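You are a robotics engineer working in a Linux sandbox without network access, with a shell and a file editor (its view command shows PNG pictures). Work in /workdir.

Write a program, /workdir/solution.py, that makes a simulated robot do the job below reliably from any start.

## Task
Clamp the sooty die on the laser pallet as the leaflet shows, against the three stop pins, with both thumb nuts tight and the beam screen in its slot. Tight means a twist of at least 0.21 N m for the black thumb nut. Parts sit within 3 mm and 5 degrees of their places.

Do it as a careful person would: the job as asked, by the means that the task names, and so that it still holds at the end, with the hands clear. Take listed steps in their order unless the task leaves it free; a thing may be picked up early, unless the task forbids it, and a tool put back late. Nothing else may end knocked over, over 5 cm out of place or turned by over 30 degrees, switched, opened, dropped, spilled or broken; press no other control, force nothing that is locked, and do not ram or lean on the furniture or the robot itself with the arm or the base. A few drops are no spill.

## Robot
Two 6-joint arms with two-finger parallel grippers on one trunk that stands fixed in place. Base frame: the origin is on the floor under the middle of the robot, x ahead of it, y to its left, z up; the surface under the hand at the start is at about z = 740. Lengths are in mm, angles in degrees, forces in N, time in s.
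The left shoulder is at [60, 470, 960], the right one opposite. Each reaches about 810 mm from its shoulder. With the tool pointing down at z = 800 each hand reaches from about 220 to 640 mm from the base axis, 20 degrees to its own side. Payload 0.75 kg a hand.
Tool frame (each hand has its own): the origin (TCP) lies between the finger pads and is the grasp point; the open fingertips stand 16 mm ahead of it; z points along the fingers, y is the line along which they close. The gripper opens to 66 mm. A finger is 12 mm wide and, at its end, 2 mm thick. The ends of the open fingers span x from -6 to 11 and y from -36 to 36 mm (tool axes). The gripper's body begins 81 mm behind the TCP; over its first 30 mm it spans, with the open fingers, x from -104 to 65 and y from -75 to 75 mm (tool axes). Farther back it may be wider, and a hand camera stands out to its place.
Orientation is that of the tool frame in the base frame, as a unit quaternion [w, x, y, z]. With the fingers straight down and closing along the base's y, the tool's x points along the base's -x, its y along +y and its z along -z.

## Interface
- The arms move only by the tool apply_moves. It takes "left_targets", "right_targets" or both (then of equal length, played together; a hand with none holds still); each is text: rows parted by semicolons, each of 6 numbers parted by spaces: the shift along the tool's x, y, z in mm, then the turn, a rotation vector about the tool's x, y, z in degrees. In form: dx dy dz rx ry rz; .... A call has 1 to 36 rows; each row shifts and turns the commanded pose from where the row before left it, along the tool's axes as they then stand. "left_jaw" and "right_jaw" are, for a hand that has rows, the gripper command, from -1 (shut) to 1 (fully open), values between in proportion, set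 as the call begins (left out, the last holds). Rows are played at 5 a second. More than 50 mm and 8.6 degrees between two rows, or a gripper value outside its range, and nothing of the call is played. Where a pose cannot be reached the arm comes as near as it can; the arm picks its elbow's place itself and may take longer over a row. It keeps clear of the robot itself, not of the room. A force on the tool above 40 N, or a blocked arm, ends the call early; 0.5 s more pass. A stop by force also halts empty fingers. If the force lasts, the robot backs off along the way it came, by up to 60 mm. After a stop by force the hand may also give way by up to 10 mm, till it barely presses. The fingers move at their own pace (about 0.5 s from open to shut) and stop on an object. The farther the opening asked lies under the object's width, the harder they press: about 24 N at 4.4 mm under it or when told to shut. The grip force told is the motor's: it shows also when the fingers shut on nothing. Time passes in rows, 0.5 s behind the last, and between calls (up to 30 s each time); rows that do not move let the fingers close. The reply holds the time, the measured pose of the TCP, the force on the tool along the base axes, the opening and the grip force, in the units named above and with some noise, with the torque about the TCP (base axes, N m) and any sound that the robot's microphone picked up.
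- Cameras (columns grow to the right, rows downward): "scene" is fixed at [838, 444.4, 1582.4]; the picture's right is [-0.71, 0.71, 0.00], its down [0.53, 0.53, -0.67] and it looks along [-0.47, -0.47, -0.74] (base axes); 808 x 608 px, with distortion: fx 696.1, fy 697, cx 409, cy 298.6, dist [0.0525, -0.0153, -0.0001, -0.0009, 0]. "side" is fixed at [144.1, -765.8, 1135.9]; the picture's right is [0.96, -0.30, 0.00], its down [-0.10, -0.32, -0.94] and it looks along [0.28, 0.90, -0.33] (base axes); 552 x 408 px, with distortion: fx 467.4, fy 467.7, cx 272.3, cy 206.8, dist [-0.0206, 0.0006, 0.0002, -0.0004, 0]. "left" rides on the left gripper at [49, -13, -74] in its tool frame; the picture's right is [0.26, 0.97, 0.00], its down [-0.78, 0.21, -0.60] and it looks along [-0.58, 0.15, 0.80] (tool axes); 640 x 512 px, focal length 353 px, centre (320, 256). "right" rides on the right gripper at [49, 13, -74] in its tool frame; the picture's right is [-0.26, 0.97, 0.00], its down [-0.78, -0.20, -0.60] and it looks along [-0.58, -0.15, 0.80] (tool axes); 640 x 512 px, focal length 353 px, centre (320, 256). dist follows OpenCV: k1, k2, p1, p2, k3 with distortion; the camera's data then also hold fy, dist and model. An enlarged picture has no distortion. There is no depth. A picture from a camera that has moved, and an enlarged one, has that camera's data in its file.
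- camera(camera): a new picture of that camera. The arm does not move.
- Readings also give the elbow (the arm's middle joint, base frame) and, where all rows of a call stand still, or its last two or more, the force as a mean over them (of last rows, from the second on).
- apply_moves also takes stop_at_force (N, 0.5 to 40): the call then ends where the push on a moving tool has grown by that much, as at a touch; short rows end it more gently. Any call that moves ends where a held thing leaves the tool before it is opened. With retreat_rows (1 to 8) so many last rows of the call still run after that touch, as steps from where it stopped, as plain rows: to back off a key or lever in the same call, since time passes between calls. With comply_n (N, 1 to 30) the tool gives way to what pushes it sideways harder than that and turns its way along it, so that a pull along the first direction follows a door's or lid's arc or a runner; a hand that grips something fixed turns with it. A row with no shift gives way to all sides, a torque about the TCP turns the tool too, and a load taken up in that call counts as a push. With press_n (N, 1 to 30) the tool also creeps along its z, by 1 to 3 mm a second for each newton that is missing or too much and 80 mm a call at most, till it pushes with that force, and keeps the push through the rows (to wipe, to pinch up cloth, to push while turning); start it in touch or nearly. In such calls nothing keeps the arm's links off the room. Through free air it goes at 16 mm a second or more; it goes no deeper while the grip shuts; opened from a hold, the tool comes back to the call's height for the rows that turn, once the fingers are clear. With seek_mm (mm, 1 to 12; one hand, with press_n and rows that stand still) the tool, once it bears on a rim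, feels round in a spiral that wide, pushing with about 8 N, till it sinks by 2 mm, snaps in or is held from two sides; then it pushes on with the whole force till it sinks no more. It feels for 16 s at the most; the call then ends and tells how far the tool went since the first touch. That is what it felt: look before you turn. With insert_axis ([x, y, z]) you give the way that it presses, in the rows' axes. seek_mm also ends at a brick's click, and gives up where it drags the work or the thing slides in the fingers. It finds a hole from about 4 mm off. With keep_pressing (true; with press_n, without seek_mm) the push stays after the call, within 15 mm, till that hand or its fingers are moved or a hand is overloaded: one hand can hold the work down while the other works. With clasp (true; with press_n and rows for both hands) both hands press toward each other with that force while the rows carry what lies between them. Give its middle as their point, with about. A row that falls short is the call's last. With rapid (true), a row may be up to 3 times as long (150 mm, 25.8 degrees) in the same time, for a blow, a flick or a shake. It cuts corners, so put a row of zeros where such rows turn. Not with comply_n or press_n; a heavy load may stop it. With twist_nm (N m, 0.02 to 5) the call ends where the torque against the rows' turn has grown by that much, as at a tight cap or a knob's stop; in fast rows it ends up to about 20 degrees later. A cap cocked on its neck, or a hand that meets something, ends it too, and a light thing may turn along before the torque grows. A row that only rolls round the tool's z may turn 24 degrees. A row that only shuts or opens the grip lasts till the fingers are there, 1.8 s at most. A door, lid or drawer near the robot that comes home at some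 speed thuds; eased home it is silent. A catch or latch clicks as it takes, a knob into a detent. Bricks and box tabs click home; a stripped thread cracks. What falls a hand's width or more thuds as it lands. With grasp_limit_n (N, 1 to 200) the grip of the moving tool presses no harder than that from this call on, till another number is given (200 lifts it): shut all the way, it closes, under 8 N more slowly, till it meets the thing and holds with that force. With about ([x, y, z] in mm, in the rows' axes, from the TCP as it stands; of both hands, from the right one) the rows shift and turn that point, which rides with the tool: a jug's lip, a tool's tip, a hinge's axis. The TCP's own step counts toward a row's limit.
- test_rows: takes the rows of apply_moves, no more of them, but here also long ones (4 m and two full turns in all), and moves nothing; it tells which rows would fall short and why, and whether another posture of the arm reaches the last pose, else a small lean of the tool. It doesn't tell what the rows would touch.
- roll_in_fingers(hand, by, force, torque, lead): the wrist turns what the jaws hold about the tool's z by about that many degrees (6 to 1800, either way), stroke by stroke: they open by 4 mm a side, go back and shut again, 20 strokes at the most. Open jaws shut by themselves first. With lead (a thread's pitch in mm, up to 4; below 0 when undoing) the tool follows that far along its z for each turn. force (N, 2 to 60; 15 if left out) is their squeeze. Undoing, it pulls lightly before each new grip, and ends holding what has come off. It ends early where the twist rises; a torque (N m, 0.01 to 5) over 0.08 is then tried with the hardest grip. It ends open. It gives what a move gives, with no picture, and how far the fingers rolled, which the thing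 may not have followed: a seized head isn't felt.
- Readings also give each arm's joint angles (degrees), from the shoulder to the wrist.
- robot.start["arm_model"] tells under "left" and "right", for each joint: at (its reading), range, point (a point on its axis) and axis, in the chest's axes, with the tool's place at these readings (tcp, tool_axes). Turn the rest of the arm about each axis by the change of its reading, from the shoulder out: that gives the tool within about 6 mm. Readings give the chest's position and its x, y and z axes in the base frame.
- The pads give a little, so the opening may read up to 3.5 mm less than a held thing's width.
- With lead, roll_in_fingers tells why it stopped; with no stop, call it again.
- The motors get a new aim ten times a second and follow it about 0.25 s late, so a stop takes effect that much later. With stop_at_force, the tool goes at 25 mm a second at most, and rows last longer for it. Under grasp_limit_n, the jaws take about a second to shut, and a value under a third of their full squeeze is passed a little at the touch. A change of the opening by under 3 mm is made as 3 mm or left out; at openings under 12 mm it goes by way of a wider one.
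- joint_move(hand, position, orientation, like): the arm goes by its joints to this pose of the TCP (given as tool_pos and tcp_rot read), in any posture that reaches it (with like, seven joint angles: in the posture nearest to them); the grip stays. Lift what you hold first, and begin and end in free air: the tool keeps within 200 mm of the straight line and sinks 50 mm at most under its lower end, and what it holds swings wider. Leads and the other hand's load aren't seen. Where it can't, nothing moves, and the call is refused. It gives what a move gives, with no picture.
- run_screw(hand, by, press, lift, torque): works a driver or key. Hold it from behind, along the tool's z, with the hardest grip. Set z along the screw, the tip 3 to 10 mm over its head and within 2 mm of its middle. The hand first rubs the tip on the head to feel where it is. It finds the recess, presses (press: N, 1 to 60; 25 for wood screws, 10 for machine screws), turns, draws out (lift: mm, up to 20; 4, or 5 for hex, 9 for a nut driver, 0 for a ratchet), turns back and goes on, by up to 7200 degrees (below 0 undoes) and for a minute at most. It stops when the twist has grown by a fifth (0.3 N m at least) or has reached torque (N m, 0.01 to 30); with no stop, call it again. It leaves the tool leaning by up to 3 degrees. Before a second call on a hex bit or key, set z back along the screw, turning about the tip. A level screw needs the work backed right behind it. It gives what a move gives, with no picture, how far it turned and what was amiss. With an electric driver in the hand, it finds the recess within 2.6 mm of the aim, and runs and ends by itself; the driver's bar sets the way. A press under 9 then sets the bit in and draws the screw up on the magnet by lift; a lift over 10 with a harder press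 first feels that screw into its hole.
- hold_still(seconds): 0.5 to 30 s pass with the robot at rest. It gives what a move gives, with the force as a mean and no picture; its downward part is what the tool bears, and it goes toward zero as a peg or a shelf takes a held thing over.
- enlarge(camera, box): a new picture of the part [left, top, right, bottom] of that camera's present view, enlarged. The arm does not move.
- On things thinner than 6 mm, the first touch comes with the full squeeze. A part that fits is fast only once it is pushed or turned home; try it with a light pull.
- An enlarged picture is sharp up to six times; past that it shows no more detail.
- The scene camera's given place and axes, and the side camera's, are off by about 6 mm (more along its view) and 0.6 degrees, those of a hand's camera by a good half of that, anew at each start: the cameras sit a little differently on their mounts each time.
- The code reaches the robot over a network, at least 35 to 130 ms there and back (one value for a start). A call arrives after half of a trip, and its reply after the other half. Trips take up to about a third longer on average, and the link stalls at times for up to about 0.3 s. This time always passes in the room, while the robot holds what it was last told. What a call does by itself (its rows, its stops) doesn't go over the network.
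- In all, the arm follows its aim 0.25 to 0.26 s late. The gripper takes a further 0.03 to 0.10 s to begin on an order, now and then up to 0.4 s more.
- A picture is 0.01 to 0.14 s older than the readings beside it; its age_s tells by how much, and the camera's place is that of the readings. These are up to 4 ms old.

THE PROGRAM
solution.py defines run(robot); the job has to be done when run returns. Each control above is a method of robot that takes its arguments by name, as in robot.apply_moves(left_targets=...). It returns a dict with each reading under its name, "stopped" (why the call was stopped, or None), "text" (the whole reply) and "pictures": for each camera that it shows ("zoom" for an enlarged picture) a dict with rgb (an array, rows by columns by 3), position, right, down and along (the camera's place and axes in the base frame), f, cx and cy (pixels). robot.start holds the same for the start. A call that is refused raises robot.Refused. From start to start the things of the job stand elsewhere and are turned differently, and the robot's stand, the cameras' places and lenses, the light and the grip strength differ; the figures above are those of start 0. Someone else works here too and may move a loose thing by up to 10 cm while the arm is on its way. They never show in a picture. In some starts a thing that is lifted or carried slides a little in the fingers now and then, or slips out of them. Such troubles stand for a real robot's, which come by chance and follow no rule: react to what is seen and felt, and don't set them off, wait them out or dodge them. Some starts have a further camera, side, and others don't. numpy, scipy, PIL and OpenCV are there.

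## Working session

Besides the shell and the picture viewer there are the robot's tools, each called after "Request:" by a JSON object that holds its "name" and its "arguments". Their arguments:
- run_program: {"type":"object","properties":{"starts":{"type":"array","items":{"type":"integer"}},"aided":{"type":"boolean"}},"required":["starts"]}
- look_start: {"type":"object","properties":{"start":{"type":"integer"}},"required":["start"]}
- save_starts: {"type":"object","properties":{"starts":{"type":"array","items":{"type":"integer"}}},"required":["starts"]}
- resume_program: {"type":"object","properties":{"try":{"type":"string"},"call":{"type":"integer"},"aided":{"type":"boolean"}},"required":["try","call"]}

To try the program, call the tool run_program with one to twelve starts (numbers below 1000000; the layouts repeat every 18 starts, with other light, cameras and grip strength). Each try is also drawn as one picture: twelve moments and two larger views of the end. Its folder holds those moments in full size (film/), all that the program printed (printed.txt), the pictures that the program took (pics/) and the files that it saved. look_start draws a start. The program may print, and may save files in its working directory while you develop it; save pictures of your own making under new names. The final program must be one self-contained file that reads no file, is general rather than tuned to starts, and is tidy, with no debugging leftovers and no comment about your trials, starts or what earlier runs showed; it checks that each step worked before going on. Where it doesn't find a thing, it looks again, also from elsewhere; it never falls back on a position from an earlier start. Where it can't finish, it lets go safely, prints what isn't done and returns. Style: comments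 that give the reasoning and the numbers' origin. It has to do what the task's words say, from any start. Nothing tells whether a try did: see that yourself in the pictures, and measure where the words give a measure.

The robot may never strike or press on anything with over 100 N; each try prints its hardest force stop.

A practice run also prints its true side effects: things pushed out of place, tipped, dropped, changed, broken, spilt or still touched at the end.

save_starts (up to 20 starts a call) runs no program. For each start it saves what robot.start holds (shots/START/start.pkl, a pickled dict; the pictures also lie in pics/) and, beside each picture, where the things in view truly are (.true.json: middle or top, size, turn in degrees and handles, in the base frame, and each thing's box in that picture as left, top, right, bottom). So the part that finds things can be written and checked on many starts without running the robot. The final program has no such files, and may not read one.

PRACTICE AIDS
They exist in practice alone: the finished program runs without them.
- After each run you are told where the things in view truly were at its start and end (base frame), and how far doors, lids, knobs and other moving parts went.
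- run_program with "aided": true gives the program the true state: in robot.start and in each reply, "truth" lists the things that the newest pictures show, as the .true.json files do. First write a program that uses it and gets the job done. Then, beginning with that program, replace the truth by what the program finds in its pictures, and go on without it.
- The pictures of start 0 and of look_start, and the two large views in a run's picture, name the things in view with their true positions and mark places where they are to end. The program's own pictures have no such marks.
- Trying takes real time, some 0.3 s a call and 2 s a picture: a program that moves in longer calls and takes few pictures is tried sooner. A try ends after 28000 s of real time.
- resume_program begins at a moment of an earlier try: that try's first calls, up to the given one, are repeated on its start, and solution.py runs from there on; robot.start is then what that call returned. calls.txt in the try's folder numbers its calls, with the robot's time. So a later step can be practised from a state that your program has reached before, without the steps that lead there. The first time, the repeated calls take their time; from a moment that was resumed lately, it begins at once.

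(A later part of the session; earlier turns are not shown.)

```bash
cd /workdir; cat src/20_view.py src/25_kit.py
```

```text
# ---------------------------------------------------------------------------
# Pictures, and the fit of a shape's edges to them.
# ---------------------------------------------------------------------------

class View:
    """A picture without distortion, the camera's pose, and the fingers in front of it."""

    def __init__(self, picture, camera=None):
        rgb = np.asarray(picture["rgb"], np.uint8)
        self.f, self.centre = float(picture["f"]), np.array([picture["cx"], picture["cy"]], float)
        if picture.get("dist") is not None:
            K = np.array([[self.f, 0, self.centre[0]], [0, self.f, self.centre[1]], [0, 0, 1]])
            lens = K.copy()
            lens[1, 1] = picture.get("fy", self.f)
            rgb = cv2.undistort(rgb, lens, np.asarray(picture["dist"], float), None, K)
        self.rgb = rgb
        self.size = np.array(rgb.shape[1::-1])
        self.smooth = cv2.GaussianBlur(rgb.astype(np.float32), (0, 0), 0.7)
        axes = np.array([picture["right"], picture["down"], picture["along"]], float).T
        self.stated = pose(Rotation.from_matrix(axes).as_matrix(), picture["position"])
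        self.camera = self.stated if camera is None else camera
        self.fingers = []       # (shape, pose in the camera's frame)
        self._slopes = {}

    def project(self, points):
        p = apply(inv(self.camera), points)
        return p[..., :2] / np.maximum(p[..., 2:], 1e-3) * self.f + self.centre - PIXEL_MIDDLE

    def rays(self, pixels):
        p = (np.asarray(pixels, float) + PIXEL_MIDDLE - self.centre) / self.f
        return np.concatenate([p, np.ones(p.shape[:-1] + (1,))], -1) @ self.camera[:3, :3].T

    def on_level(self, pixels, z):
        rays, eye = self.rays(pixels), self.camera[:3, 3]
        return eye + rays * ((z - eye[2]) / np.minimum(rays[..., 2:], -1e-3))

    def inside(self, pixels, margin=2):
        return ((pixels >= margin) & (pixels < self.size - 1 - margin)).all(-1)

    def sees(self, points, others=(), grow=1.0):
        """Which points are in the picture, hidden neither by the fingers nor by the others."""
        points = np.atleast_2d(points)
        seen = self.inside(self.project(points), 3)
        covers = [(s, self.camera @ T, 1.0) for s, T in self.fingers] + [(s, T, grow) for s, T in others]
        for shape, T, extra in covers:
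            if seen.any():
                back = inv(T)
                seen[seen] = ~shape.hides(apply(back, points[seen]), apply(back, self.camera[:3, 3]), extra)
        return seen

    def scale(self, point):
        """Pixels to the millimetre at a world point."""
        return self.f / max(apply(inv(self.camera), point)[2], 1)

    def cover(self, things):
        """A mask of the pixels in which these (shape, world pose) lie."""
        mask = np.zeros(self.rgb.shape[:2], np.uint8)
        for shape, T in things:
            for solid in shape.solids:
                corners = apply(T, solid.corners)
                if apply(inv(self.camera), corners)[:, 2].max() > 0:
                    pixels = np.clip(self.project(corners), -2e4, 2e4).astype(np.int32)
                    cv2.fillConvexPoly(mask, cv2.convexHull(pixels), 1)
        return mask > 0

    def clear(self):
        """The pixels that the fingers leave free."""
        return ~self.cover([(shape, self.camera @ T) for shape, T in self.fingers])

    def at(self, image, pixels):
        """The image's values at these pixels; zero outside it."""
        ij = np.rint(pixels).astype(int)
        ij[~self.inside(ij, 0)] = 0
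        image[0, 0] = 0
        return image[ij[..., 1], ij[..., 0]]

    def slopes(self, blur):
        """The structure tensor (xx, xy, yy) of the colours, scaled to a step's height."""
        if blur not in self._slopes:
            soft = cv2.GaussianBlur(self.smooth, (0, 0), blur)
            gx, gy = (cv2.Sobel(soft, cv2.CV_32F, i, 1 - i) * (blur * 2.5 / 8) for i in (1, 0))
            tensor = np.dstack([(gx * gx).mean(2), (gx * gy).mean(2), (gy * gy).mean(2)])
            self._slopes[blur] = tensor * self.clear[..., None]
        return self._slopes[blur]

    def colours(self, pixels):
        pixels = np.asarray(pixels, np.float32)
        flat = pixels.reshape(len(pixels), -1, 2)
        found = cv2.remap(self.smooth, flat, None, cv2.INTER_LINEAR, borderMode=cv2.BORDER_REPLICATE)
        return found.reshape(pixels.shape[:-1] + (3,))


PIXEL_MIDDLE = 0.5      # cx and cy count from the picture's corner, arrays from a pixel's middle
FAINT_EDGE = 2.0        # grey levels a pixel; the cameras' grain stays under it


def visible_edges(view, shape, T, others=(), spacing=3.0):
    """Edge points of the shape at T, about spacing pixels apart, and their normals in the picture.

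    With others=None, points count even where they are hidden or outside the picture.
    """
    points, tangents = shape.outline(apply(inv(T), view.camera[:3, 3]))
    points, tangents = apply(T, points), tangents @ T[:3, :3].T
    pixels = view.project(points)
    along = view.project(points + 0.05 * tangents) - pixels
    stretch = norm(along) / 0.05 * min(shape.pitch, 1.5)
    keep = np.diff(np.floor(np.r_[0, np.cumsum(np.minimum(stretch / spacing, 1))])) > 0
    if keep.any() and others is not None:
        keep[keep] = view.sees(points[keep], others)
    return points[keep], unit(along[keep])[:, ::-1] * (1, -1)


def pixel_jacobian(view, points, pivot):
    """Pixels per mm and per degree of a small motion about the pivot pose, along its axes."""
    p = apply(inv(view.camera), points)
    lens = np.zeros((len(p), 2, 3))
    lens[:, 0, 0] = lens[:, 1, 1] = view.f / p[:, 2]
    lens[:, :, 2] = -view.f * p[:, :2] / p[:, 2:] ** 2
    axes = pivot[:3, :3].T
    motion = np.concatenate([np.broadcast_to(axes, (len(p), 3, 3)),
                             np.cross(axes, (points - pivot[:3, 3])[:, None]) * DEG], 1)
    return lens @ view.camera[:3, :3].T @ motion.transpose(0, 2, 1)


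def edge_peaks(view, pixels, normals, reach):
    """Along each normal: the offsets of the colour steps found there, and their steepness."""
    s = np.arange(-reach - 2, reach + 3, dtype=float)
    tangents = normals[:, ::-1] * (-1, 1)
    grid = (pixels[:, None, None] + s[None, :, None, None] * normals[:, None, None]
            + np.array([-1.3, 0, 1.3])[None, None, :, None] * tangents[:, None, None])
    profile = view.colours(grid).mean(2)
    steep = norm(profile[:, 2:] - profile[:, :-2]) / (2 * np.sqrt(3))
    a, b, c = steep[:, :-2], steep[:, 1:-1], steep[:, 2:]
    peak = (b > a) & (b >= c) & (b > FAINT_EDGE)
    offsets = s[2:-2] + 0.5 * (a - c) / np.minimum(a - 2 * b + c, -1e-6)
    return np.where(peak, offsets, 1e3), np.where(peak, b, 0)


class Fit:
    """The result of a fit: the pose, the share of edge points that lie on edges, their number."""

    def __init__(self, T, share=0.0, count=0, spread=None):
        self.pose, self.share, self.count = T, share, count
        self.spread = np.eye(6) * 1e4 if spread is None else spread


def fit_edges(views, shape, T, doubt, others=(), pivot=None, reaches=(8, 4, 2), anchor=None):
    """Move the shape from T until its edges lie on the pictures' edges.

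    doubt is the standard deviation of the pose anchor (T if left out), along and about the
    axes of the pose pivot (the anchor itself if left out); it holds what the pictures leave open.
    """
    anchor = T if anchor is None else anchor
    pivot = anchor if pivot is None else pivot
    prior = np.diag(np.asarray(doubt, float) ** -2.0)
    to_anchor = inv(pivot) @ anchor
    result = Fit(T)
    for reach in reaches:
        frame = T @ inv(to_anchor)
        away = step_between(pivot, frame)
        rows, offsets, weights = [], [], []
        for view in views:
            points, normals = visible_edges(view, shape, T, others)
            if len(points):
                o, steep = edge_peaks(view, view.project(points), normals, int(reach) + 1)
                rows.append(np.einsum("ni,nij->nj", normals, pixel_jacobian(view, points, frame)))
                offsets.append(o)
                weights.append(steep / (steep + 3 * FAINT_EDGE))
        if sum(map(len, rows)) < 8:
            return Fit(T)
        J, offsets, weights = np.vstack(rows), np.vstack(offsets), np.vstack(weights)
        x = np.zeros(6)
        for width in np.geomspace(reach * 0.7, max(reach * 0.25, 0.6), 7):
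            # Each point is drawn to the steps near it, softly at first and then only to the nearest.
            miss = offsets - (J @ x)[:, None]
            pull = weights * np.exp(-0.5 * np.minimum((miss / width) ** 2, 60))
            total = pull.sum(1)
            aim = (pull * miss).sum(1) / np.maximum(total, 1e-9)
            # Neighbouring points err together: about eight of them count as one.
            w = total / (total + 0.15) / (8 * max(width, 0.5) ** 2)
            information = J.T @ (J * w[:, None]) + prior
            x += np.linalg.solve(information, J.T @ (w * aim) - prior @ (away + x))
        T = stepped(frame, x) @ to_anchor
        on_edge = np.abs(offsets - (J @ x)[:, None]).min(1) < 1.0
        result = Fit(T, on_edge.mean(), int(on_edge.sum()), np.linalg.inv(information))
    return result


def edge_score(view, pixels, normals, blur):
    """How well each set of pixels (the last two axes) lies on edges across the normals: 0 to 1."""
    s = view.at(view.slopes(blur), pixels)
    nx, ny = normals[..., 0], normals[..., 1]
    across = s[..., 0] * nx * nx + 2 * s[..., 1] * nx * ny + s[..., 2] * ny * ny
    total = s[..., 0] + s[..., 2]
    aligned = (across / (total + 1e-6)) ** 4
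    return (aligned * total / (total + 12.0 ** 2)).mean(-1)


def search_edges(view, shape, T, doubt, others=(), pivot=None, tries=4):
    """Poses within the doubt of T that match the picture best, by a narrowing random search."""
    pivot = T if pivot is None else pivot
    points, normals = visible_edges(view, shape, T, others, spacing=5.0)
    if len(points) < 8:
        return [T]
    pick = np.linspace(0, len(points) - 1, min(len(points), 200)).astype(int)
    points, normals = points[pick], normals[pick]
    local = apply(inv(pivot), points)
    doubt = np.asarray(doubt, float)
    J = pixel_jacobian(view, points, pivot) * doubt
    gram = np.einsum("nij,nik->jk", J, J) / len(J)
    gains, modes = np.linalg.eigh(gram)
    gains = np.sqrt(np.maximum(gains, 1e-9))      # pixels moved by one deviation of each mode
    rng = np.random.default_rng(0)
    seeds, blur = np.zeros((1, 6)), float(np.clip(np.ceil(gains[-1] / 7), 1, 8))
    spread, number = np.ones(6) * 1.2, 4000
    while True:
        z = seeds[np.arange(number) % len(seeds)] + rng.normal(size=(number, 6)) * spread
        z[:len(seeds)] = seeds
        x = z @ modes.T * doubt
        turns = Rotation.from_rotvec(x[:, 3:] * DEG).as_matrix()
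        moved = apply(pivot, local @ turns.transpose(0, 2, 1) + x[:, None, :3])
        score = edge_score(view, view.project(moved), normals, blur) - 0.004 * (z * z).sum(1)
        best = []
        for k in np.argsort(-score)[:400]:
            if all(norm((z[k] - z[j]) * gains) > 1.5 * blur for j in best):
                best.append(k)
                if len(best) == 12:
                    break
        seeds = z[best]
        if blur == 1 and number < 4000:
            return [stepped(pivot, x[k]) @ inv(pivot) @ T for k in best[:tries]]
        spread, number = np.minimum(1.2 * blur / gains, 0.7), 1800
        blur = max(float(np.floor(blur * 0.65)), 1.0)


def locate(views, shape, T, doubt, others=(), pivot=None, tries=3):
    """Search round T in the first view, then fit in all of them; the best fit wins."""
    fits = [fit_edges(views, shape, start, doubt, others, pivot, (5, 3, 2), T)
            for start in [T] + search_edges(views[0], shape, T, doubt, others, pivot, tries)]
    return max(fits, key=lambda fit: fit.share * fit.count ** 0.5)


def grid(xs, ys, zs=(0,)):
    return np.array(list(itertools.product(xs, ys, zs)), float)


def scan(view, shape, turns, places, blur, count=60):
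    """The edge score of the shape for each of the turns (rows) at each of the places (columns)."""
    scores = np.zeros((len(turns), len(places)))
    # Within a cell of 80 mm the camera sees about the same outline.
    cells = np.unique(np.floor((places - places.min(0))[:, :2] / 80), axis=0, return_inverse=True)[1].ravel()
    for cell in np.unique(cells):
        here = places[cells == cell]
        middle = here.mean(0)
        for k, R in enumerate(turns):
            points, normals = visible_edges(view, shape, pose(R, middle), None, 2.0)
            if len(points):
                pick = np.linspace(0, len(points) - 1, count).astype(int)
                pixels = view.project(points[pick] + (here - middle)[:, None])
                scores[k, cells == cell] = edge_score(view, pixels, normals[pick], blur)
    return scores


def best_poses(scores, turns, places, apart, number):
    """The best of a scan, each at least so far from the better ones, as (score, pose)."""
    best, turn = scores.max(0), scores.argmax(0)
    found = []
    while len(found) < number and best.max() > 0:
        k = best.argmax()
        found.append((best[k], pose(turns[turn[k]], places[k])))
        best[norm((places - places[k])[:, :2]) < apart] = 0
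    return found
# ---------------------------------------------------------------------------
# The kit. The world's origin is the middle of the pallet's top; x points away
# from the robot, y to its left. Sizes are measured in the hand cameras' pictures.
# ---------------------------------------------------------------------------

BOARD_TOP, TABLE_TOP = -20.0, -32.0
STUDS = [np.array([0.0, y, 63.4]) for y in (70, -70)]      # their tips
RINGS = [(38, 173), (38, 229), (38, 285), (-28, 191), (-28, 257)]


def pallet_shape():
    shape = Shape(1.5).box((-62.5, -120, BOARD_TOP), (62.5, 120, 0))
    for hole in ((32.3, 24), (32.3, -24), (0, 50.3), (0, 100), (0, -100)):
        shape.circle(np.r_[hole, 0], 5.2)
    for y in (24, -24):
        shape.rectangle((-22.45, y - 6.55), (22.45, y + 6.55), 0)
    shape.rectangle((48.8, -60.4), (55.2, 60.4), 0)
    for stud in STUDS:
        shape.lathe([(4, 0), (4, stud[2] - 1), (3, stud[2])], stud * (1, 1, 0))
    return shape


def fixture_shape():
    """The pallet and the board under it."""
    shape = pallet_shape()
    shape.rectangle((-159, -319.5), (74.5, 319.5), BOARD_TOP - 0.5)
    shape.block((-159, -319.5, TABLE_TOP), (74.5, 319.5, BOARD_TOP - 0.5))
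    for ring in RINGS:
        shape.lathe([(9.95, BOARD_TOP), (9.95, -10)], np.r_[ring, 0]).circle(np.r_[ring, -10], 5.75)
    for x in (38.4, 51.6):      # the rails that hold the beam screen
        shape.box((x, -268.4, BOARD_TOP), (x + 6, -188.4, -4.6))
    return shape


def finger_shape(side):
    """One finger in the tool's frame, with the gripper shut: a wedge and the knuckle behind it."""
    sections = [(16, -1, 8.9, -0.1, 1.9), (-14, -11.4, 19.3, 2.8, 15), (-40, -21, 33, 5, 28), (-72, -21, 28, 7, 29)]
    shape = Shape()
    for pair in zip(sections, sections[1:]):
        shape.solids.append(Solid([(x, side * y, z) for z, x0, x1, y0, y1 in pair
                                   for x in (x0, x1) for y in (y0, y1)]))
    return shape


def fingertip_outline(opening):
    """The three edges of each fingertip that the hand's camera sees against the background."""
    shape, facing = Shape(0.7), unit((1, 0, -1))
    for side in (1, -1):
        for a, b in [((-1, -0.13, 16), (8.9, -0.13, 16)), ((-1, -0.13, 16), (-7.95, 1.8, -4)),
                     ((8.9, 1.9, 16), (12.9, 10.6, -4))]:
            shape.line(*[(x, side * (opening / 2 + y), z) for x, y, z in (a, b)], facing, facing)
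    return shape


PALLET, FIXTURE = pallet_shape(), fixture_shape()
FINGERS = {side: finger_shape(side) for side in (1, -1)}


class Kind:
    """A kind of part. Its frame lies in its middle, z up as it is fitted, x along its length."""

    def __init__(self, name, shape, half, turns=None):
        self.name, self.shape, self.half = name, shape, np.array(half, float)
        self.round = turns is None
        # The turns that leave it looking the same.
        self.turns = [rot_z(a) for a in range(0, 360, 10)] if self.round else turns
        self.corners = np.vstack([solid.corners for solid in shape.solids])


def turned_shape(height, *profiles):
    shape = Shape(0.5)
    for profile in profiles:
        shape.lathe(profile, (0, 0, -height / 2))
    return shape


def box_shape(half, rounding, holes=()):
    shape = Shape(0.8).box(-np.array(half), half, rounding)
    for x, radius, face in holes:
        shape.circle(np.array([x, 0, face * half[2]]), radius, (0, face), (0, face))
    return shape


SHANK = [(3.6, 0), (5, 1.4), (5, 12)]
HALF_TURNS = [np.eye(3), rot_z(180), rot_x(180), rot_y(180)]
STUD_HOLE = -2.3        # where along a strap; the hole for the post's peg is 30 farther

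PIN = Kind("stop pin", turned_shape(38, SHANK, [(8, 12), (8, 36.5), (6.5, 38)]), (8, 8, 19))
POST = Kind("heel post", turned_shape(53, SHANK, [(9, 12), (9, 45.6), (8.6, 46)], [(3, 46), (3, 51.4), (1.4, 53)]),
            (9, 9, 26.5))
NUT = Kind("thumb nut", turned_shape(15, [(8.85, 0), (8.85, 4)], [(14, 4), (14.6, 4.6), (14.6, 14.4), (14, 15)])
           .circle(7.5 * UP, 4.3).circle(-7.5 * UP, 4.3, (0, -1), (0, -1)), (14.6, 14.6, 7.5))
BAR = Kind("rest bar", box_shape((22, 6, 10.5), 0.4), (22, 6, 10.5), HALF_TURNS)
DIE = Kind("die", box_shape((42, 24, 9), 0.6, [(16, 11.45, 1), (-16, 11.45, 1)]), (42, 24, 9), HALF_TURNS[:2])
STRAP = Kind("strap clamp", box_shape((39, 12, 6), 0.4, [(STUD_HOLE + dx, r, face) for face in (1, -1)
                                                        for dx, r in ((0, 5), (30, 4.1))]),
             (39, 12, 6), HALF_TURNS[::2])
SCREEN = Kind("beam screen", box_shape((60, 3, 35), 1.1), (60, 3, 35), HALF_TURNS)
```

```bash
cd /workdir; cat src/30_chain.py src/40_arm.py
```

```text
# ---------------------------------------------------------------------------
# An arm's joints: where the readings say the tool is, and where it truly is.
# ---------------------------------------------------------------------------

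# Link lengths as robot.start["arm_model"] gives them: the upper arm is cranked.
UPPER_ARM = np.array([59.55, 0.0, 300.0])
FOREARM, HAND = 300.0, 199.7
CRANK = np.arctan2(UPPER_ARM[0], UPPER_ARM[2]) / DEG


class Chain:
    """The six moving joints of one arm, and a Kalman filter for what their readings leave out.

    The filter's state is: the joints' offsets (6), the arm's stand (6), the hand's seat (6),
    the bending of shoulder and elbow (2), and a rest that holds only near the last view (6).
    """

    DOUBT = np.r_[[2.0] * 6, [8.0] * 3, [1.0] * 3, [1.5] * 3, [0.4] * 3, 0.5, 0.5, [0.4] * 3, [0.1] * 3]
    NEAR = 30.0     # degrees of joint travel over which the rest fades

    def __init__(self, sign):
        self.sign = sign        # 1 for the right arm, -1 for the left, whose joints count mirrored
        self.shoulder = np.array([60.0, -470.0 * sign, 960.0])
        self.base = np.eye(4)   # the robot's base in the world
        self.state = np.zeros(len(self.DOUBT))
        self.spread = np.diag(self.DOUBT ** 2)
        self.seen_at = np.zeros(6)

    def links(self, q):
        """The elbow, the wrist and the tool's pose, in the base frame."""
        waist = rot_z(self.sign * q[0])
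        forearm = waist @ rot_y(q[1] + q[2])
        R = forearm @ rot_z(self.sign * q[3]) @ rot_y(q[4]) @ rot_z(self.sign * q[5])
        elbow = self.shoulder + waist @ rot_y(q[1]) @ UPPER_ARM
        wrist = elbow + FOREARM * forearm[:, 2]
        return elbow, wrist, pose(R, wrist + HAND * R[:, 2])

    def forward(self, q):
        return self.links(q)[2]

    def inverse(self, T):
        """The joints, elbow up, for one pose or a stack of them; out of reach the elbow is straight."""
        w = T[..., :3, 3] - HAND * T[..., :3, 2] - self.shoulder
        upper = norm(UPPER_ARM)
        d = np.clip(norm(w), 60, upper + FOREARM - 0.01)
        waist = np.arctan2(w[..., 1], w[..., 0])
        lean = (np.arctan2(norm(w[..., :2]), w[..., 2])
                - np.arccos((upper ** 2 + d ** 2 - FOREARM ** 2) / (2 * upper * d)))
        bend = np.arccos((d ** 2 - upper ** 2 - FOREARM ** 2) / (2 * upper * FOREARM))
        forearm = Rotation.from_euler("ZY", np.stack([waist, lean + bend], -1)).as_matrix()
        M = np.swapaxes(forearm, -1, -2) @ T[..., :3, :3]
        q = np.stack([self.sign * waist, lean, bend, self.sign * np.arctan2(M[..., 1, 2], M[..., 0, 2]),
                      np.arccos(np.clip(M[..., 2, 2], -1, 1)),
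                      self.sign * np.arctan2(M[..., 2, 1], -M[..., 2, 0])], -1)
        return q / DEG + np.array([0, -CRANK, CRANK, 0, 0, 0])

    def levers(self, q):
        """How far out from the shoulder and from the elbow the hand's weight hangs, in forearms."""
        elbow = np.sin((q[1] + q[2]) * DEG)
        return np.array([np.sin((q[1] + CRANK) * DEG) + elbow, elbow])

    def _fading(self, q):
        return np.exp(-norm(q - self.seen_at) / self.NEAR)

    def _model(self, q, state):
        q = q + state[:6]
        q[1:3] += state[18:20] * self.levers(q)
        stand = turned_about(rot_vec(state[9:12]), self.shoulder)
        return stepped(self.base @ shift(*state[6:9]) @ stand @ self.forward(q), state[12:18] + state[20:])

    def true_pose(self, q):
        """The tool's pose in the world at these readings."""
        return self._model(q, self.state * np.r_[np.ones(20), np.full(6, self._fading(q))])

    def joints_for(self, T):
        """The readings at which the tool truly is at the world pose T."""
        q = self.inverse(inv(self.base) @ T)
        for _ in range(4):
            q = self.inverse(self.forward(q) @ inv(self.true_pose(q)) @ T)
        return q

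    def _jacobian(self, q, state):
        T = self._model(q, state)
        return np.array([step_between(T, self._model(q, state + d)) * 100
                         for d in np.eye(len(state)) / 100]).T

    def move_on(self, q):
        """Carry the filter to the readings q. Gives the doubt of the tool's pose there."""
        keep = np.r_[np.ones(20), np.full(6, self._fading(q))]
        self.state = self.state * keep
        self.spread = self.spread * np.outer(keep, keep) + np.diag((1 - keep ** 2) * self.DOUBT ** 2)
        self.seen_at = q
        J = self._jacobian(q, self.state)
        return np.sqrt(np.diag(J @ self.spread @ J.T))

    def learn(self, T, spread):
        """Take in that the tool was seen at T, with that covariance, where the filter now stands."""
        # The readings are rounded to 0.1 mm and about 0.05 degrees.
        spread = spread + np.diag([0.1] * 3 + [0.05] * 3) ** 2
        state = self.state
        for _ in range(3):
            J = self._jacobian(self.seen_at, state)
            gain = self.spread @ J.T @ np.linalg.inv(J @ self.spread @ J.T + spread)
            miss = step_between(self._model(self.seen_at, state), T)
            state = self.state + gain @ (miss + J @ (state - self.state))
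        self.state, self.spread = state, self.spread - gain @ J @ self.spread
# ---------------------------------------------------------------------------
# Moving an arm whose joints are soft and stick, and looking with its camera.
# ---------------------------------------------------------------------------

CAMERA_MOUNTS = {"left": pose(rot_vec((-31.06, -24.0, 72.35)), (49, -13, -74)),
                 "right": pose(rot_vec((-25.72, -33.28, 100.83)), (49, 13, -74))}
PICTURE = np.array([640, 512])
FULL_OPENING = 66.0


class Trouble(Exception):
    """A step went wrong in a way that a fresh look and another try may mend."""


def between(A, B, share):
    return stepped(A, step_between(A, B) * share)


class Arm(Chain):
    # A joint slides once its aim leads it by this much (degrees), and gravity pulls the
    # shoulder and the elbow down by SAG for each forearm's length of lever. Both are
    # first guesses from free moves; the leads are learnt anew as the arm works.
    FRICTION = np.array([0.12, 1.0, 0.4, 0.12, 0.25, 0.2])
    SAG = np.array([0.55, 0.1])

    def __init__(self, robot, side):
        super().__init__(1 if side == "right" else -1)
        self.robot, self.side = robot, side
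        self.mount = CAMERA_MOUNTS[side]
        self.band, self.bias = self.FRICTION.copy(), np.zeros(6)
        self._read(robot.start)
        self.aim = self.q.copy()        # the joints of the commanded pose
        self.goal = self.q.copy()       # the joints at which the arm was last meant to be

    def _read(self, reply):
        self.reply = reply
        w, x, y, z = reply[self.side + "_tcp_rot"]
        self.q = self.inverse(pose(Rotation.from_quat((x, y, z, w)).as_matrix(), reply[self.side + "_tool_pos"]))
        self.opening = reply[self.side + "_gripper_width"]
        self.force = np.array(reply.get(self.side + "_mean force", reply[self.side + "_wrist_force"]))

    @property
    def tool(self):
        return self.true_pose(self.q)

    def aim_for(self, q, way):
        """The aim that takes the joints to q when they move the given ways (-1 to 1; 0 holds them)."""
        lead = self.bias + way * self.band
        lead[1:3] -= self.SAG * self.levers(q)
        aim = q + lead
        aim[2] = max(aim[2], CRANK + 6)
        return aim

    def play(self, aims, opening=None, **options):
        """Command these joint aims, a row each (more where a row would be too long)."""
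        rows = []
        for aim in aims:
            step = step_between(self.forward(self.aim), self.forward(aim))
            count = int(max(norm(step[:3]) / 44, norm(step[3:]) / 8, np.abs(aim - self.aim).max() / 12)) + 1
            poses = [self.forward(q) for q in np.linspace(self.aim, aim, count + 1)]
            rows += [step_between(a, b) for a, b in zip(poses, poses[1:])]
            self.aim = aim
        if opening is not None:
            options[self.side + "_jaw"] = float(np.clip(2 * opening / FULL_OPENING - 1, -1, 1))
        for first in range(0, len(rows), 36):
            text = ";".join(" ".join(f"{v:.4f}" for v in row) for row in rows[first:first + 36])
            self._read(self.robot.apply_moves(**{self.side + "_targets": text}, **options))
            if self.reply["stopped"]:
                self.goal = self.q.copy()
                self.aim = self.aim_for(self.q, 0)
                raise Trouble(f"the {self.side} arm was stopped: {self.reply['stopped']}")

    def follow(self, path, rest=True, learn=True, opening=None):
        """Take the joints along path, a row for each point, each joint led the way it has to go."""
        aims, before, way = [], self.q, np.zeros(6)
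        for q in path:
            # A change under 0.04 degrees is lost in the readings' rounding.
            way = np.clip((q - before) / 0.12, -1, 1) * (np.abs(q - before) > 0.04)
            aims.append(self.aim_for(q, way))
            before = q
        start, self.goal = self.q, path[-1]
        if rest:
            # Left leading, shoulder and elbow would creep on by up to 0.4 mm a second.
            aims += [aims[-1]] * 2 + [self.aim_for(self.goal, way * (1, 0, 0, 1, 1, 1))]
        self.play(aims, opening)
        if learn:
            # With the wrist nearly straight, its two rolls can't be told apart.
            telling = (np.abs(way) > 0.7) & ((abs(self.q[4]) > 20) | (np.arange(6) < 3))
            miss = np.clip(self.goal - self.q, -0.6, 0.6) * telling
            self.bias = np.clip(self.bias + 0.3 * miss, -2 * self.FRICTION, 2 * self.FRICTION)
            self.band = np.clip(self.band + 0.15 * miss * way, 0.6 * self.FRICTION, 1.4 * self.FRICTION)

    def glide(self, poses, pace=30.0, **options):
        """Go in straight lines through these world poses, by pace mm a row at most."""
        path, here = [], self.true_pose(self.goal)
        for there in poses:
            step = step_between(here, there)
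            count = int(max(norm(step[:3]) / pace, norm(step[3:]) / 7)) + 1
            for share in np.linspace(0, 1, count + 1)[1:]:
                T = between(here, there, share)
                T[:3, 3] = here[:3, 3] + share * (there[:3, 3] - here[:3, 3])
                path.append(self.joints_for(T))
            here = there
        self.follow(path, **options)

    def settle(self, T, point, across, height=1.5, turn=0.8, tries=8):
        """Bring the tool to T, till that point of its frame is within so many mm of its place."""
        for _ in range(tries):
            miss = apply(self.tool, point) - apply(T, point)
            angle = norm(step_between(T, self.tool)[3:])
            note("settle", self.side, miss, angle, self.joints_for(T) - self.q)
            if norm(miss[:2]) < across and abs(miss[2]) < height and angle < turn:
                return True
            self.follow([self.joints_for(T)])
        return False

    def grip(self, opening):
        self.play([self.aim] * 2, opening)

    def look(self, at=None, size=None):
        """A picture from the hand's camera; enlarged on a ball of that size round a world point."""
        if at is None:
            picture = self.robot.camera(camera=self.side)["pictures"][self.side]
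        else:
            p = apply(inv(self.tool @ self.mount), at)
            span = np.clip(353 * size / p[2], PICTURE[1] / 6, PICTURE[1]) * PICTURE / PICTURE[1]
            corner = np.clip(353 * p[:2] / p[2] + PICTURE / 2 - span / 2, 0, PICTURE - span)
            box = [int(v) for v in (*corner, *(corner + span))]
            picture = self.robot.enlarge(camera=self.side, box=box)["pictures"]["zoom"]
        view = View(picture)
        # The picture's own pose is given more finely than the tool's reading, and is newer.
        view.q = self.q = self.inverse(view.stated @ inv(CAMERA_MOUNTS[self.side]))
        view.camera = self.tool @ self.mount
        view.fingers = [(shape, inv(self.mount) @ shift(y=side * self.opening / 2)) for side, shape in FINGERS.items()]
        return view

    def calibrate(self, view, others=(), zoomed=None):
        """Correct the arm's model by where the picture shows pallet and board. Tells if it did."""
        doubt = self.move_on(view.q)
        T = self.true_pose(view.q)
        view.camera = T @ self.mount
        fit = fit_edges([view], FIXTURE, np.eye(4), (3, 3, 3, 1, 1, 1), others, T, (6, 3, 2))
        if doubt.max() > 2 or fit.share < 0.6:
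            fit = locate([view], FIXTURE, np.eye(4), np.clip(doubt, [2] * 3 + [0.5] * 3, [10] * 3 + [3] * 3), others, T)
        good = fit.share > 0.55 and fit.count > 60
        note("calibrate", self.side, fit.share, fit.count, step_between(T, inv(fit.pose) @ T))
        if good:
            self.learn(inv(fit.pose) @ T, fit.spread)
            view.camera = self.true_pose(view.q) @ self.mount
        return good

    def find_fingers(self):
        """The camera sits up to 10 mm off its stated place; the fingertips in its picture show where."""
        self.grip(36)
        view = self.look(apply(self.tool, (0, 0, 8)), 70)
        view.camera, view.fingers = CAMERA_MOUNTS[self.side], []
        fit = locate([view], fingertip_outline(self.opening), np.eye(4), (4, 4, 5, 0.3, 0.3, 0.3), pivot=view.camera)
        note("fingers", self.side, fit.share, fit.count, fit.pose[:3, 3])
        if fit.share > 0.8:
            self.mount = inv(fit.pose) @ view.camera
        return fit.share > 0.8
```

```bash
cd /workdir; cat exp/common.py exp/e7b.py; cat dv.py mont.py t17.py
```

```text
def down(yaw=0,tilt=0,az=0): return rot_z(az)@rot_y(-tilt)@rot_z(-az)@rot_z(yaw)@rot_y(180)
def setup(robot):
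    tr=robot.start['truth']; P=np.array([t for t in tr if t['name']=='laser pallet'][0]['centre']); P[2]=772
    arms={h:Arm(robot,h) for h in('left','right')}
    for a in arms.values(): a.base=shift(*-P)
    for a in arms.values():
        T=pose(down(0),[300,-a.sign*400,1000]); q=a.inverse(T); a.follow(list(np.linspace(a.q,q,10)[1:]))
        qq=Rotation.from_matrix(T[:3,:3]).as_quat()
        r=robot.joint_move(hand=a.side,position=[float(x) for x in T[:3,3]],orientation=[float(x) for x in qq[[3,0,1,2]]]); a._read(r); note('joint_move',q-a.q,'was',a.aim-q); a.aim=q; a.goal=q
    return arms,P,tr
def swing(a,T):
    q=a.joints_for(T); n=int(np.abs(q-a.goal).max()/7)+2
    a.follow(list(np.linspace(a.goal,q,n+1)[1:]))
def calib(a):
    az=heading(-a.base[:3,3]-a.shoulder)
    for k,(yaw,tilt,z) in enumerate([(0,10,170),(-70,20,140),(70,5,150),(0,30,130)]):
        R=down(az+yaw,tilt,az); ray=R@a.mount[:3,:3]@[0,-.38,1]; swing(a,pose(R,ray/ray[2]*(z+70)-R@a.mount[:3,3]))
        if k==0: a.find_fingers(); a.grip(66)
        a.calibrate(a.look())
def measure(a,kind,T,doubt,tag,others=()):
    v=a.look(); a.calibrate(v,[(kind.shape,T)]); z=a.look(T[:3,3],3.2*kind.half.max())
    f=locate([z,v],kind.shape,T,doubt,others); note('measure',tag,f.share,f.count,step_between(T,f.pose),np.sqrt(np.diag(f.spread))); snap(tag,z,[(kind.shape,f.pose)]); snap(tag,v,[(kind.shape,f.pose),(FIXTURE,np.eye(4))],[(kind.shape,f.pose)]*0); return f.pose
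def in_hand(a,kind,H,tag):
    z=a.look((a.tool@H)[:3,3],3.2*kind.half.max()); T=a.tool
    f=locate([z],kind.shape,T@H,(2,2,2,3,3,3)); H2=inv(T)@f.pose; note('in hand',tag,f.share,f.count,step_between(H,H2),'pos',H2[:3,3],np.sqrt(np.diag(f.spread)),'w',a.opening); snap(tag,z,[(kind.shape,f.pose)]); return H2
def state(a,tag): note(tag,'tool',a.tool[:3,3],'goal',a.true_pose(a.goal)[:3,3],'F',a.force,'w',a.opening)
PLACED=[(PIN.shape,shift(32.3,24,7)),(PIN.shape,shift(32.3,-24,7)),(PIN.shape,shift(0,50.3,7)),(BAR.shape,shift(0,24,5.5)),(BAR.shape,shift(0,-24,5.5))]
FX=[(FIXTURE,np.eye(4))]
def measure(a,kind,T,doubt,tag):
    v=a.look(); a.calibrate(v,[(kind.shape,T)]+PLACED); z=a.look(T[:3,3],2.8*kind.half.max())
    f=locate([z,v],kind.shape,T,doubt,FX+PLACED); note('measure',tag,kind.name,f.share,f.count,step_between(T,f.pose),np.sqrt(np.diag(f.spread))); snap(tag,z,[(kind.shape,f.pose)],FX+PLACED); return f.pose
def in_hand(a,kind,H,tag):
    z=a.look((a.tool@H)[:3,3],2.8*kind.half.max()); T=a.tool
    f=locate([z],kind.shape,T@H,(2,2,2,3,3,3),FX+PLACED); H2=inv(T)@f.pose; note('in hand',tag,kind.name,f.share,f.count,step_between(H,H2),'pos',H2[:3,3],np.sqrt(np.diag(f.spread)),'w',a.opening); snap(tag,z,[(kind.shape,f.pose)],FX+PLACED); return H2
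def pick(a,kind,T,G,w):
    a.grip(w); swing(a,shift(z=120)@G(T)); a.glide([shift(z=60)@G(T)])
    T=measure(a,kind,T,(2,2,1,1,1,2),'before')
    a.glide([shift(z=30)@G(T)]); a.settle(shift(z=30)@G(T),(0,0,10),1.5,3,tries=3)
    a.glide([G(T)],pace=6); a.settle(G(T),(0,0,10),1.0,tries=4)
    state(a,'pre'); a.grip(0); state(a,'shut'); H=inv(a.tool)@T
    a.glide([shift(z=30)@G(T)],pace=8,rest=False); a.glide([shift(z=110)@G(T)]); state(a,'up'); note('bias',a.bias,a.band)
    return in_hand(a,kind,H,'lifted')
def lower(a,H,S,foot,start,end,tries=5):
    """foot in part frame"""
    G=S@inv(H); p=apply(H,foot); off=np.zeros(3)
    for k in range(tries):
        a.settle(shift(*off)@shift(z=start+3)@G,p,0.6,1.5,0.6,5)
        z=start+3
        while True:
            z-=2 if z>start-4 or z<end+5 else 3.5
            a.follow([a.joints_for(shift(*off)@shift(z=z)@G)],rest=False,learn=False); m=apply(a.tool,p)-apply(S,foot); note('down',z,m,a.force)
            if m[2]-z>5.5 or z<end-5: break
        if m[2]<end+1.5: return True
        off=np.r_[np.random.normal(size=2)*0.7,0]
    return False
def hover(a,kind,H,S,h):
    swing(a,shift(z=h+70)@S@inv(H)); a.glide([shift(z=h+10)@S@inv(H)],pace=15)
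    v=a.look(); a.calibrate(v,[(kind.shape,a.tool@H)]+PLACED); snap('hover',v,FX,[(kind.shape,a.tool@H)]+PLACED); return in_hand(a,kind,H,'hover')
def release(a,kind,S,w):
    a.follow([a.q],learn=False); state(a,'relaxed'); a.grip(w); state(a,'open')
    a.glide([shift(z=45)@a.tool],pace=8); T=measure(a,kind,S,(1,1,2,2,2,2),'placed')
    a.glide([shift(z=70)@a.tool]); PLACED.append((kind.shape,T)); return T
def park(a):
    q=a.inverse(pose(down(0),[300,-a.sign*400,1000])); a.follow(list(np.linspace(a.goal,q,14)[1:]))
def begin(robot):
    r=robot.camera(camera='scene'); robot.start['truth']=r['truth']; note([t['name'] for t in r['truth']])
    P=np.array([424,30,772.])
    arms={h:Arm(robot,h) for h in('left','right')}
    for a in arms.values():
        a.base=shift(*-P); T=pose(down(0),[300,-a.sign*400,1000]); q=a.inverse(T); a.follow(list(np.linspace(a.q,q,10)[1:]),learn=False)
        qq=Rotation.from_matrix(T[:3,:3]).as_quat()
        a._read(robot.joint_move(hand=a.side,position=[float(x) for x in T[:3,3]],orientation=[float(x) for x in qq[[3,0,1,2]]])); a.aim=q; a.goal=q
    def things(n): return [pose(rot_z(t['yaw']),np.array(t['centre'])-P) for t in r['truth'] if t['name']==n]
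    return arms['left'],arms['right'],things,P
def toward(T,h):
    return T if abs(wrap(heading(T[:3,0])-h))<90 else T@pose(rot_z(180))
def tq(a): return np.array(a.reply[a.side+'_torque'])
def nutview(a,y,z0,tag):
    z=a.look(np.array([0,y,z0]),60); T=shift(0,y,z0)
    f=locate([z],NUT.shape,T,(1.5,1.5,4,3,3,1),PLACED); note('nut',tag,f.share,f.count,f.pose[:3,3],f.pose[:3,2],'tool',a.tool[:3,3],'F',a.force,'T',tq(a)); snap(tag,z,[(NUT.shape,f.pose)],PLACED); return f.pose[2,3]
def resync(a):
    T=a.forward(a.q); qq=Rotation.from_matrix(T[:3,:3]).as_quat(); q=a.q
    a._read(a.robot.joint_move(hand=a.side,position=[float(x) for x in T[:3,3]],orientation=[float(x) for x in qq[[3,0,1,2]]])); a.aim=q; a.goal=a.q; note('resync',a.q-q)
def run(robot):
    L,R,things,P=begin(robot); a=L; calib(a)
    PLACED.extend([(DIE.shape,pose(rot_z(90),(2,2,25))),(STRAP.shape,pose(rot_z(90),(0,72.3,40))),(STRAP.shape,pose(rot_z(-90),(0,-72.3,40)))])
    nuts=things('black thumb nut')
    for T,y,tilt in zip(nuts,(70,-70),(0,25)):
      try:
        azp=heading(T[:3,3]+P-a.shoulder); az=heading(np.array([0,y,0])+P-a.shoulder); G=lambda T:pose(down(azp,tilt,azp),T[:3,3]+[0,0,-2+tilt/10])@shift(-4,0,-16)
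        H=pick(a,NUT,T,G,48); S=pose(down(az+20,tilt,az+20))@H; S=pose(shortest_turn(S[:3,2],UP)@S[:3,:3],(0,y,53.5))
        H=hover(a,NUT,H,S,18); ok=lower(a,H,S,(0,0,-7.5),17.5,12,5); z=nutview(a,y,(a.tool@H)[2,3],'down')
        a.follow([a.q],learn=False); a.grip(40); z=nutview(a,y,z-3,'open')
        C=np.array([0,y,0.]); half=135 if tilt==0 else 55
        def back(z,frm):
            T0=pose(down(az+half,tilt,az+half),(0,y,z-1+tilt/10))@shift(-4,0,-16)
            a.follow([a.joints_for(turned_about(rot_z(x),C)@T0) for x in np.linspace(frm,0,int(abs(frm)/7.5)+2)]); a.settle(T0,(4,0,12),1.5,1.5,tries=2); return T0
        frm=-(half-20)
        for k in range(40):
            T0=back(z,frm); frm=-2*half
            path=[a.joints_for(shift(z=x/360*1.25)@turned_about(rot_z(x),C)@T0) for x in np.linspace(0,-2*half,int(2*half/7.7)+1)[1:]]
            a.grip(0); stop=False
            try: a.play([a.aim_for(q,np.sign(q-p)*(np.abs(q-p)>.1)) for p,q in zip([a.q]+path,path)],twist_nm=0.25); a.goal=path[-1]
            except Trouble as e: stop=True; note(e,a.reply['text'][:400].replace('\n',' | '))
            note('stroke',k,apply(a.tool,(4,0,16)),step_between(a.true_pose(a.goal),a.tool)[3:],a.force,tq(a),a.opening,a.q)
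            if stop:
                q=a.q; a.play([a.aim]*3); note('held',a.q-q,tq(a)); a.grip(40); note('opened',a.q-q,tq(a)); resync(a); frm=wrap(heading(a.tool[:3,1])-heading(T0[:3,1])+half)-half
            else: a.grip(40)
            if k%3==0 or stop: z=nutview(a,y,z,'stroke')
            else: z-=2*half/360*1.25
            z=max(z,53)
            if stop and z<54.5: break
        T0=back(z,frm); a.grip(0)
        for x in (-1,-2,-3,-4,-6,-8,-11,-14,-18,-24,-30,-38,-46):
            a.follow([a.joints_for(turned_about(rot_z(x),C)@T0)],rest=False,learn=False); note('try',x,vec_rot(a.tool[:3,:3]@a.true_pose(a.goal)[:3,:3].T),a.force,tq(a),a.opening,a.reply['left_gripper_force'],[k for k in a.reply if 'sound' in k or 'heard' in k])
        note(a.reply['text'][:300]); a.grip(40); nutview(a,y,z,'end')
        a.glide([shift(z=70)@a.tool])
      except Trouble as e: note(e); a.grip(44); a.glide([shift(z=70)@a.tool])
    park(a)
exec(open('/workdir/ld.py').read())
import glob,os
_rowf=row
for f in sorted(glob.glob('/workdir/src/*.py')): exec(open(f).read())
from scipy.spatial import cKDTree
exec(open('/workdir/dv2.py').read())
import cv2,glob,numpy as np,sys
def mont(files,out='pics/m.png',cols=3,w=600,h=None):
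    ims=[]
    for x in files:
        im=cv2.imread(x) if isinstance(x,str) else x
        hh=h or int(w*0.8); k=min(w/im.shape[1],hh/im.shape[0])
        im=cv2.resize(im,None,fx=k,fy=k,interpolation=cv2.INTER_AREA)[:hh,:w]
        c=np.zeros((hh,w,3),np.uint8); c[:im.shape[0],:im.shape[1]]=im
        if isinstance(x,str): cv2.putText(c,x.split('/')[-1][:-4],(4,16),0,0.55,(0,255,255),1)
        ims.append(c)
    while len(ims)%cols: ims.append(ims[0]*0)
    cv2.imwrite(out,np.vstack([np.hstack(ims[i:i+cols]) for i in range(0,len(ims),cols)]))
if __name__=='__main__': mont(sys.argv[3:],cols=int(sys.argv[1]),w=int(sys.argv[2]))
exec(open('/workdir/dv.py').read())
import time
def find_pallet(view):
    turns=[rot_z(a) for a in range(-20,21,4)]
    places=grid(np.arange(-150,151,6),np.arange(-210,211,6),(-20,0,20))
    sc=scan(view,PALLET,turns,places,3,120)
    c=best_poses(sc,turns,places,15,5)
    fits=[locate([view],FIXTURE,T,(8,8,14,3,3,3),tries=2) for _,T in c]
    return c,fits
ims=[]
for s in range(18):
    tr=json.load(open(f'shots/{s}/pics/000_scene.true.json')); tr=tr if isinstance(tr,list) else tr['things']
    P=np.array([t for t in tr if t['name']=='laser pallet'][0]['centre']); P[2]=772
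    for h in ('left','right'):
        v=pview(f'shots/{s}/pics/000_{h}'); v.camera=shift(-470,-40,-772)@v.stated
        v.fingers=[(sh,inv(MN[h])@shift(y=side*33)) for side,sh in FINGERS.items()]
        t=time.time(); c,fits=find_pallet(v); f=max(fits,key=lambda f:f.share*f.count**.5)
        print(s,h,'%.1f'%(time.time()-t),np.array([x[0] for x in c]),np.array([x.share for x in fits]),f.count,f.pose[:3,3]+(470,40,772)-P,vec_rot(f.pose[:3,:3]),flush=True)
        im=draw(v,[(FIXTURE,f.pose)]); im[~v.clear]=im[~v.clear]//2+(60,0,0); ims.append(im)
    if s==8: break
mont(ims[:12],cols=4,w=450)
```

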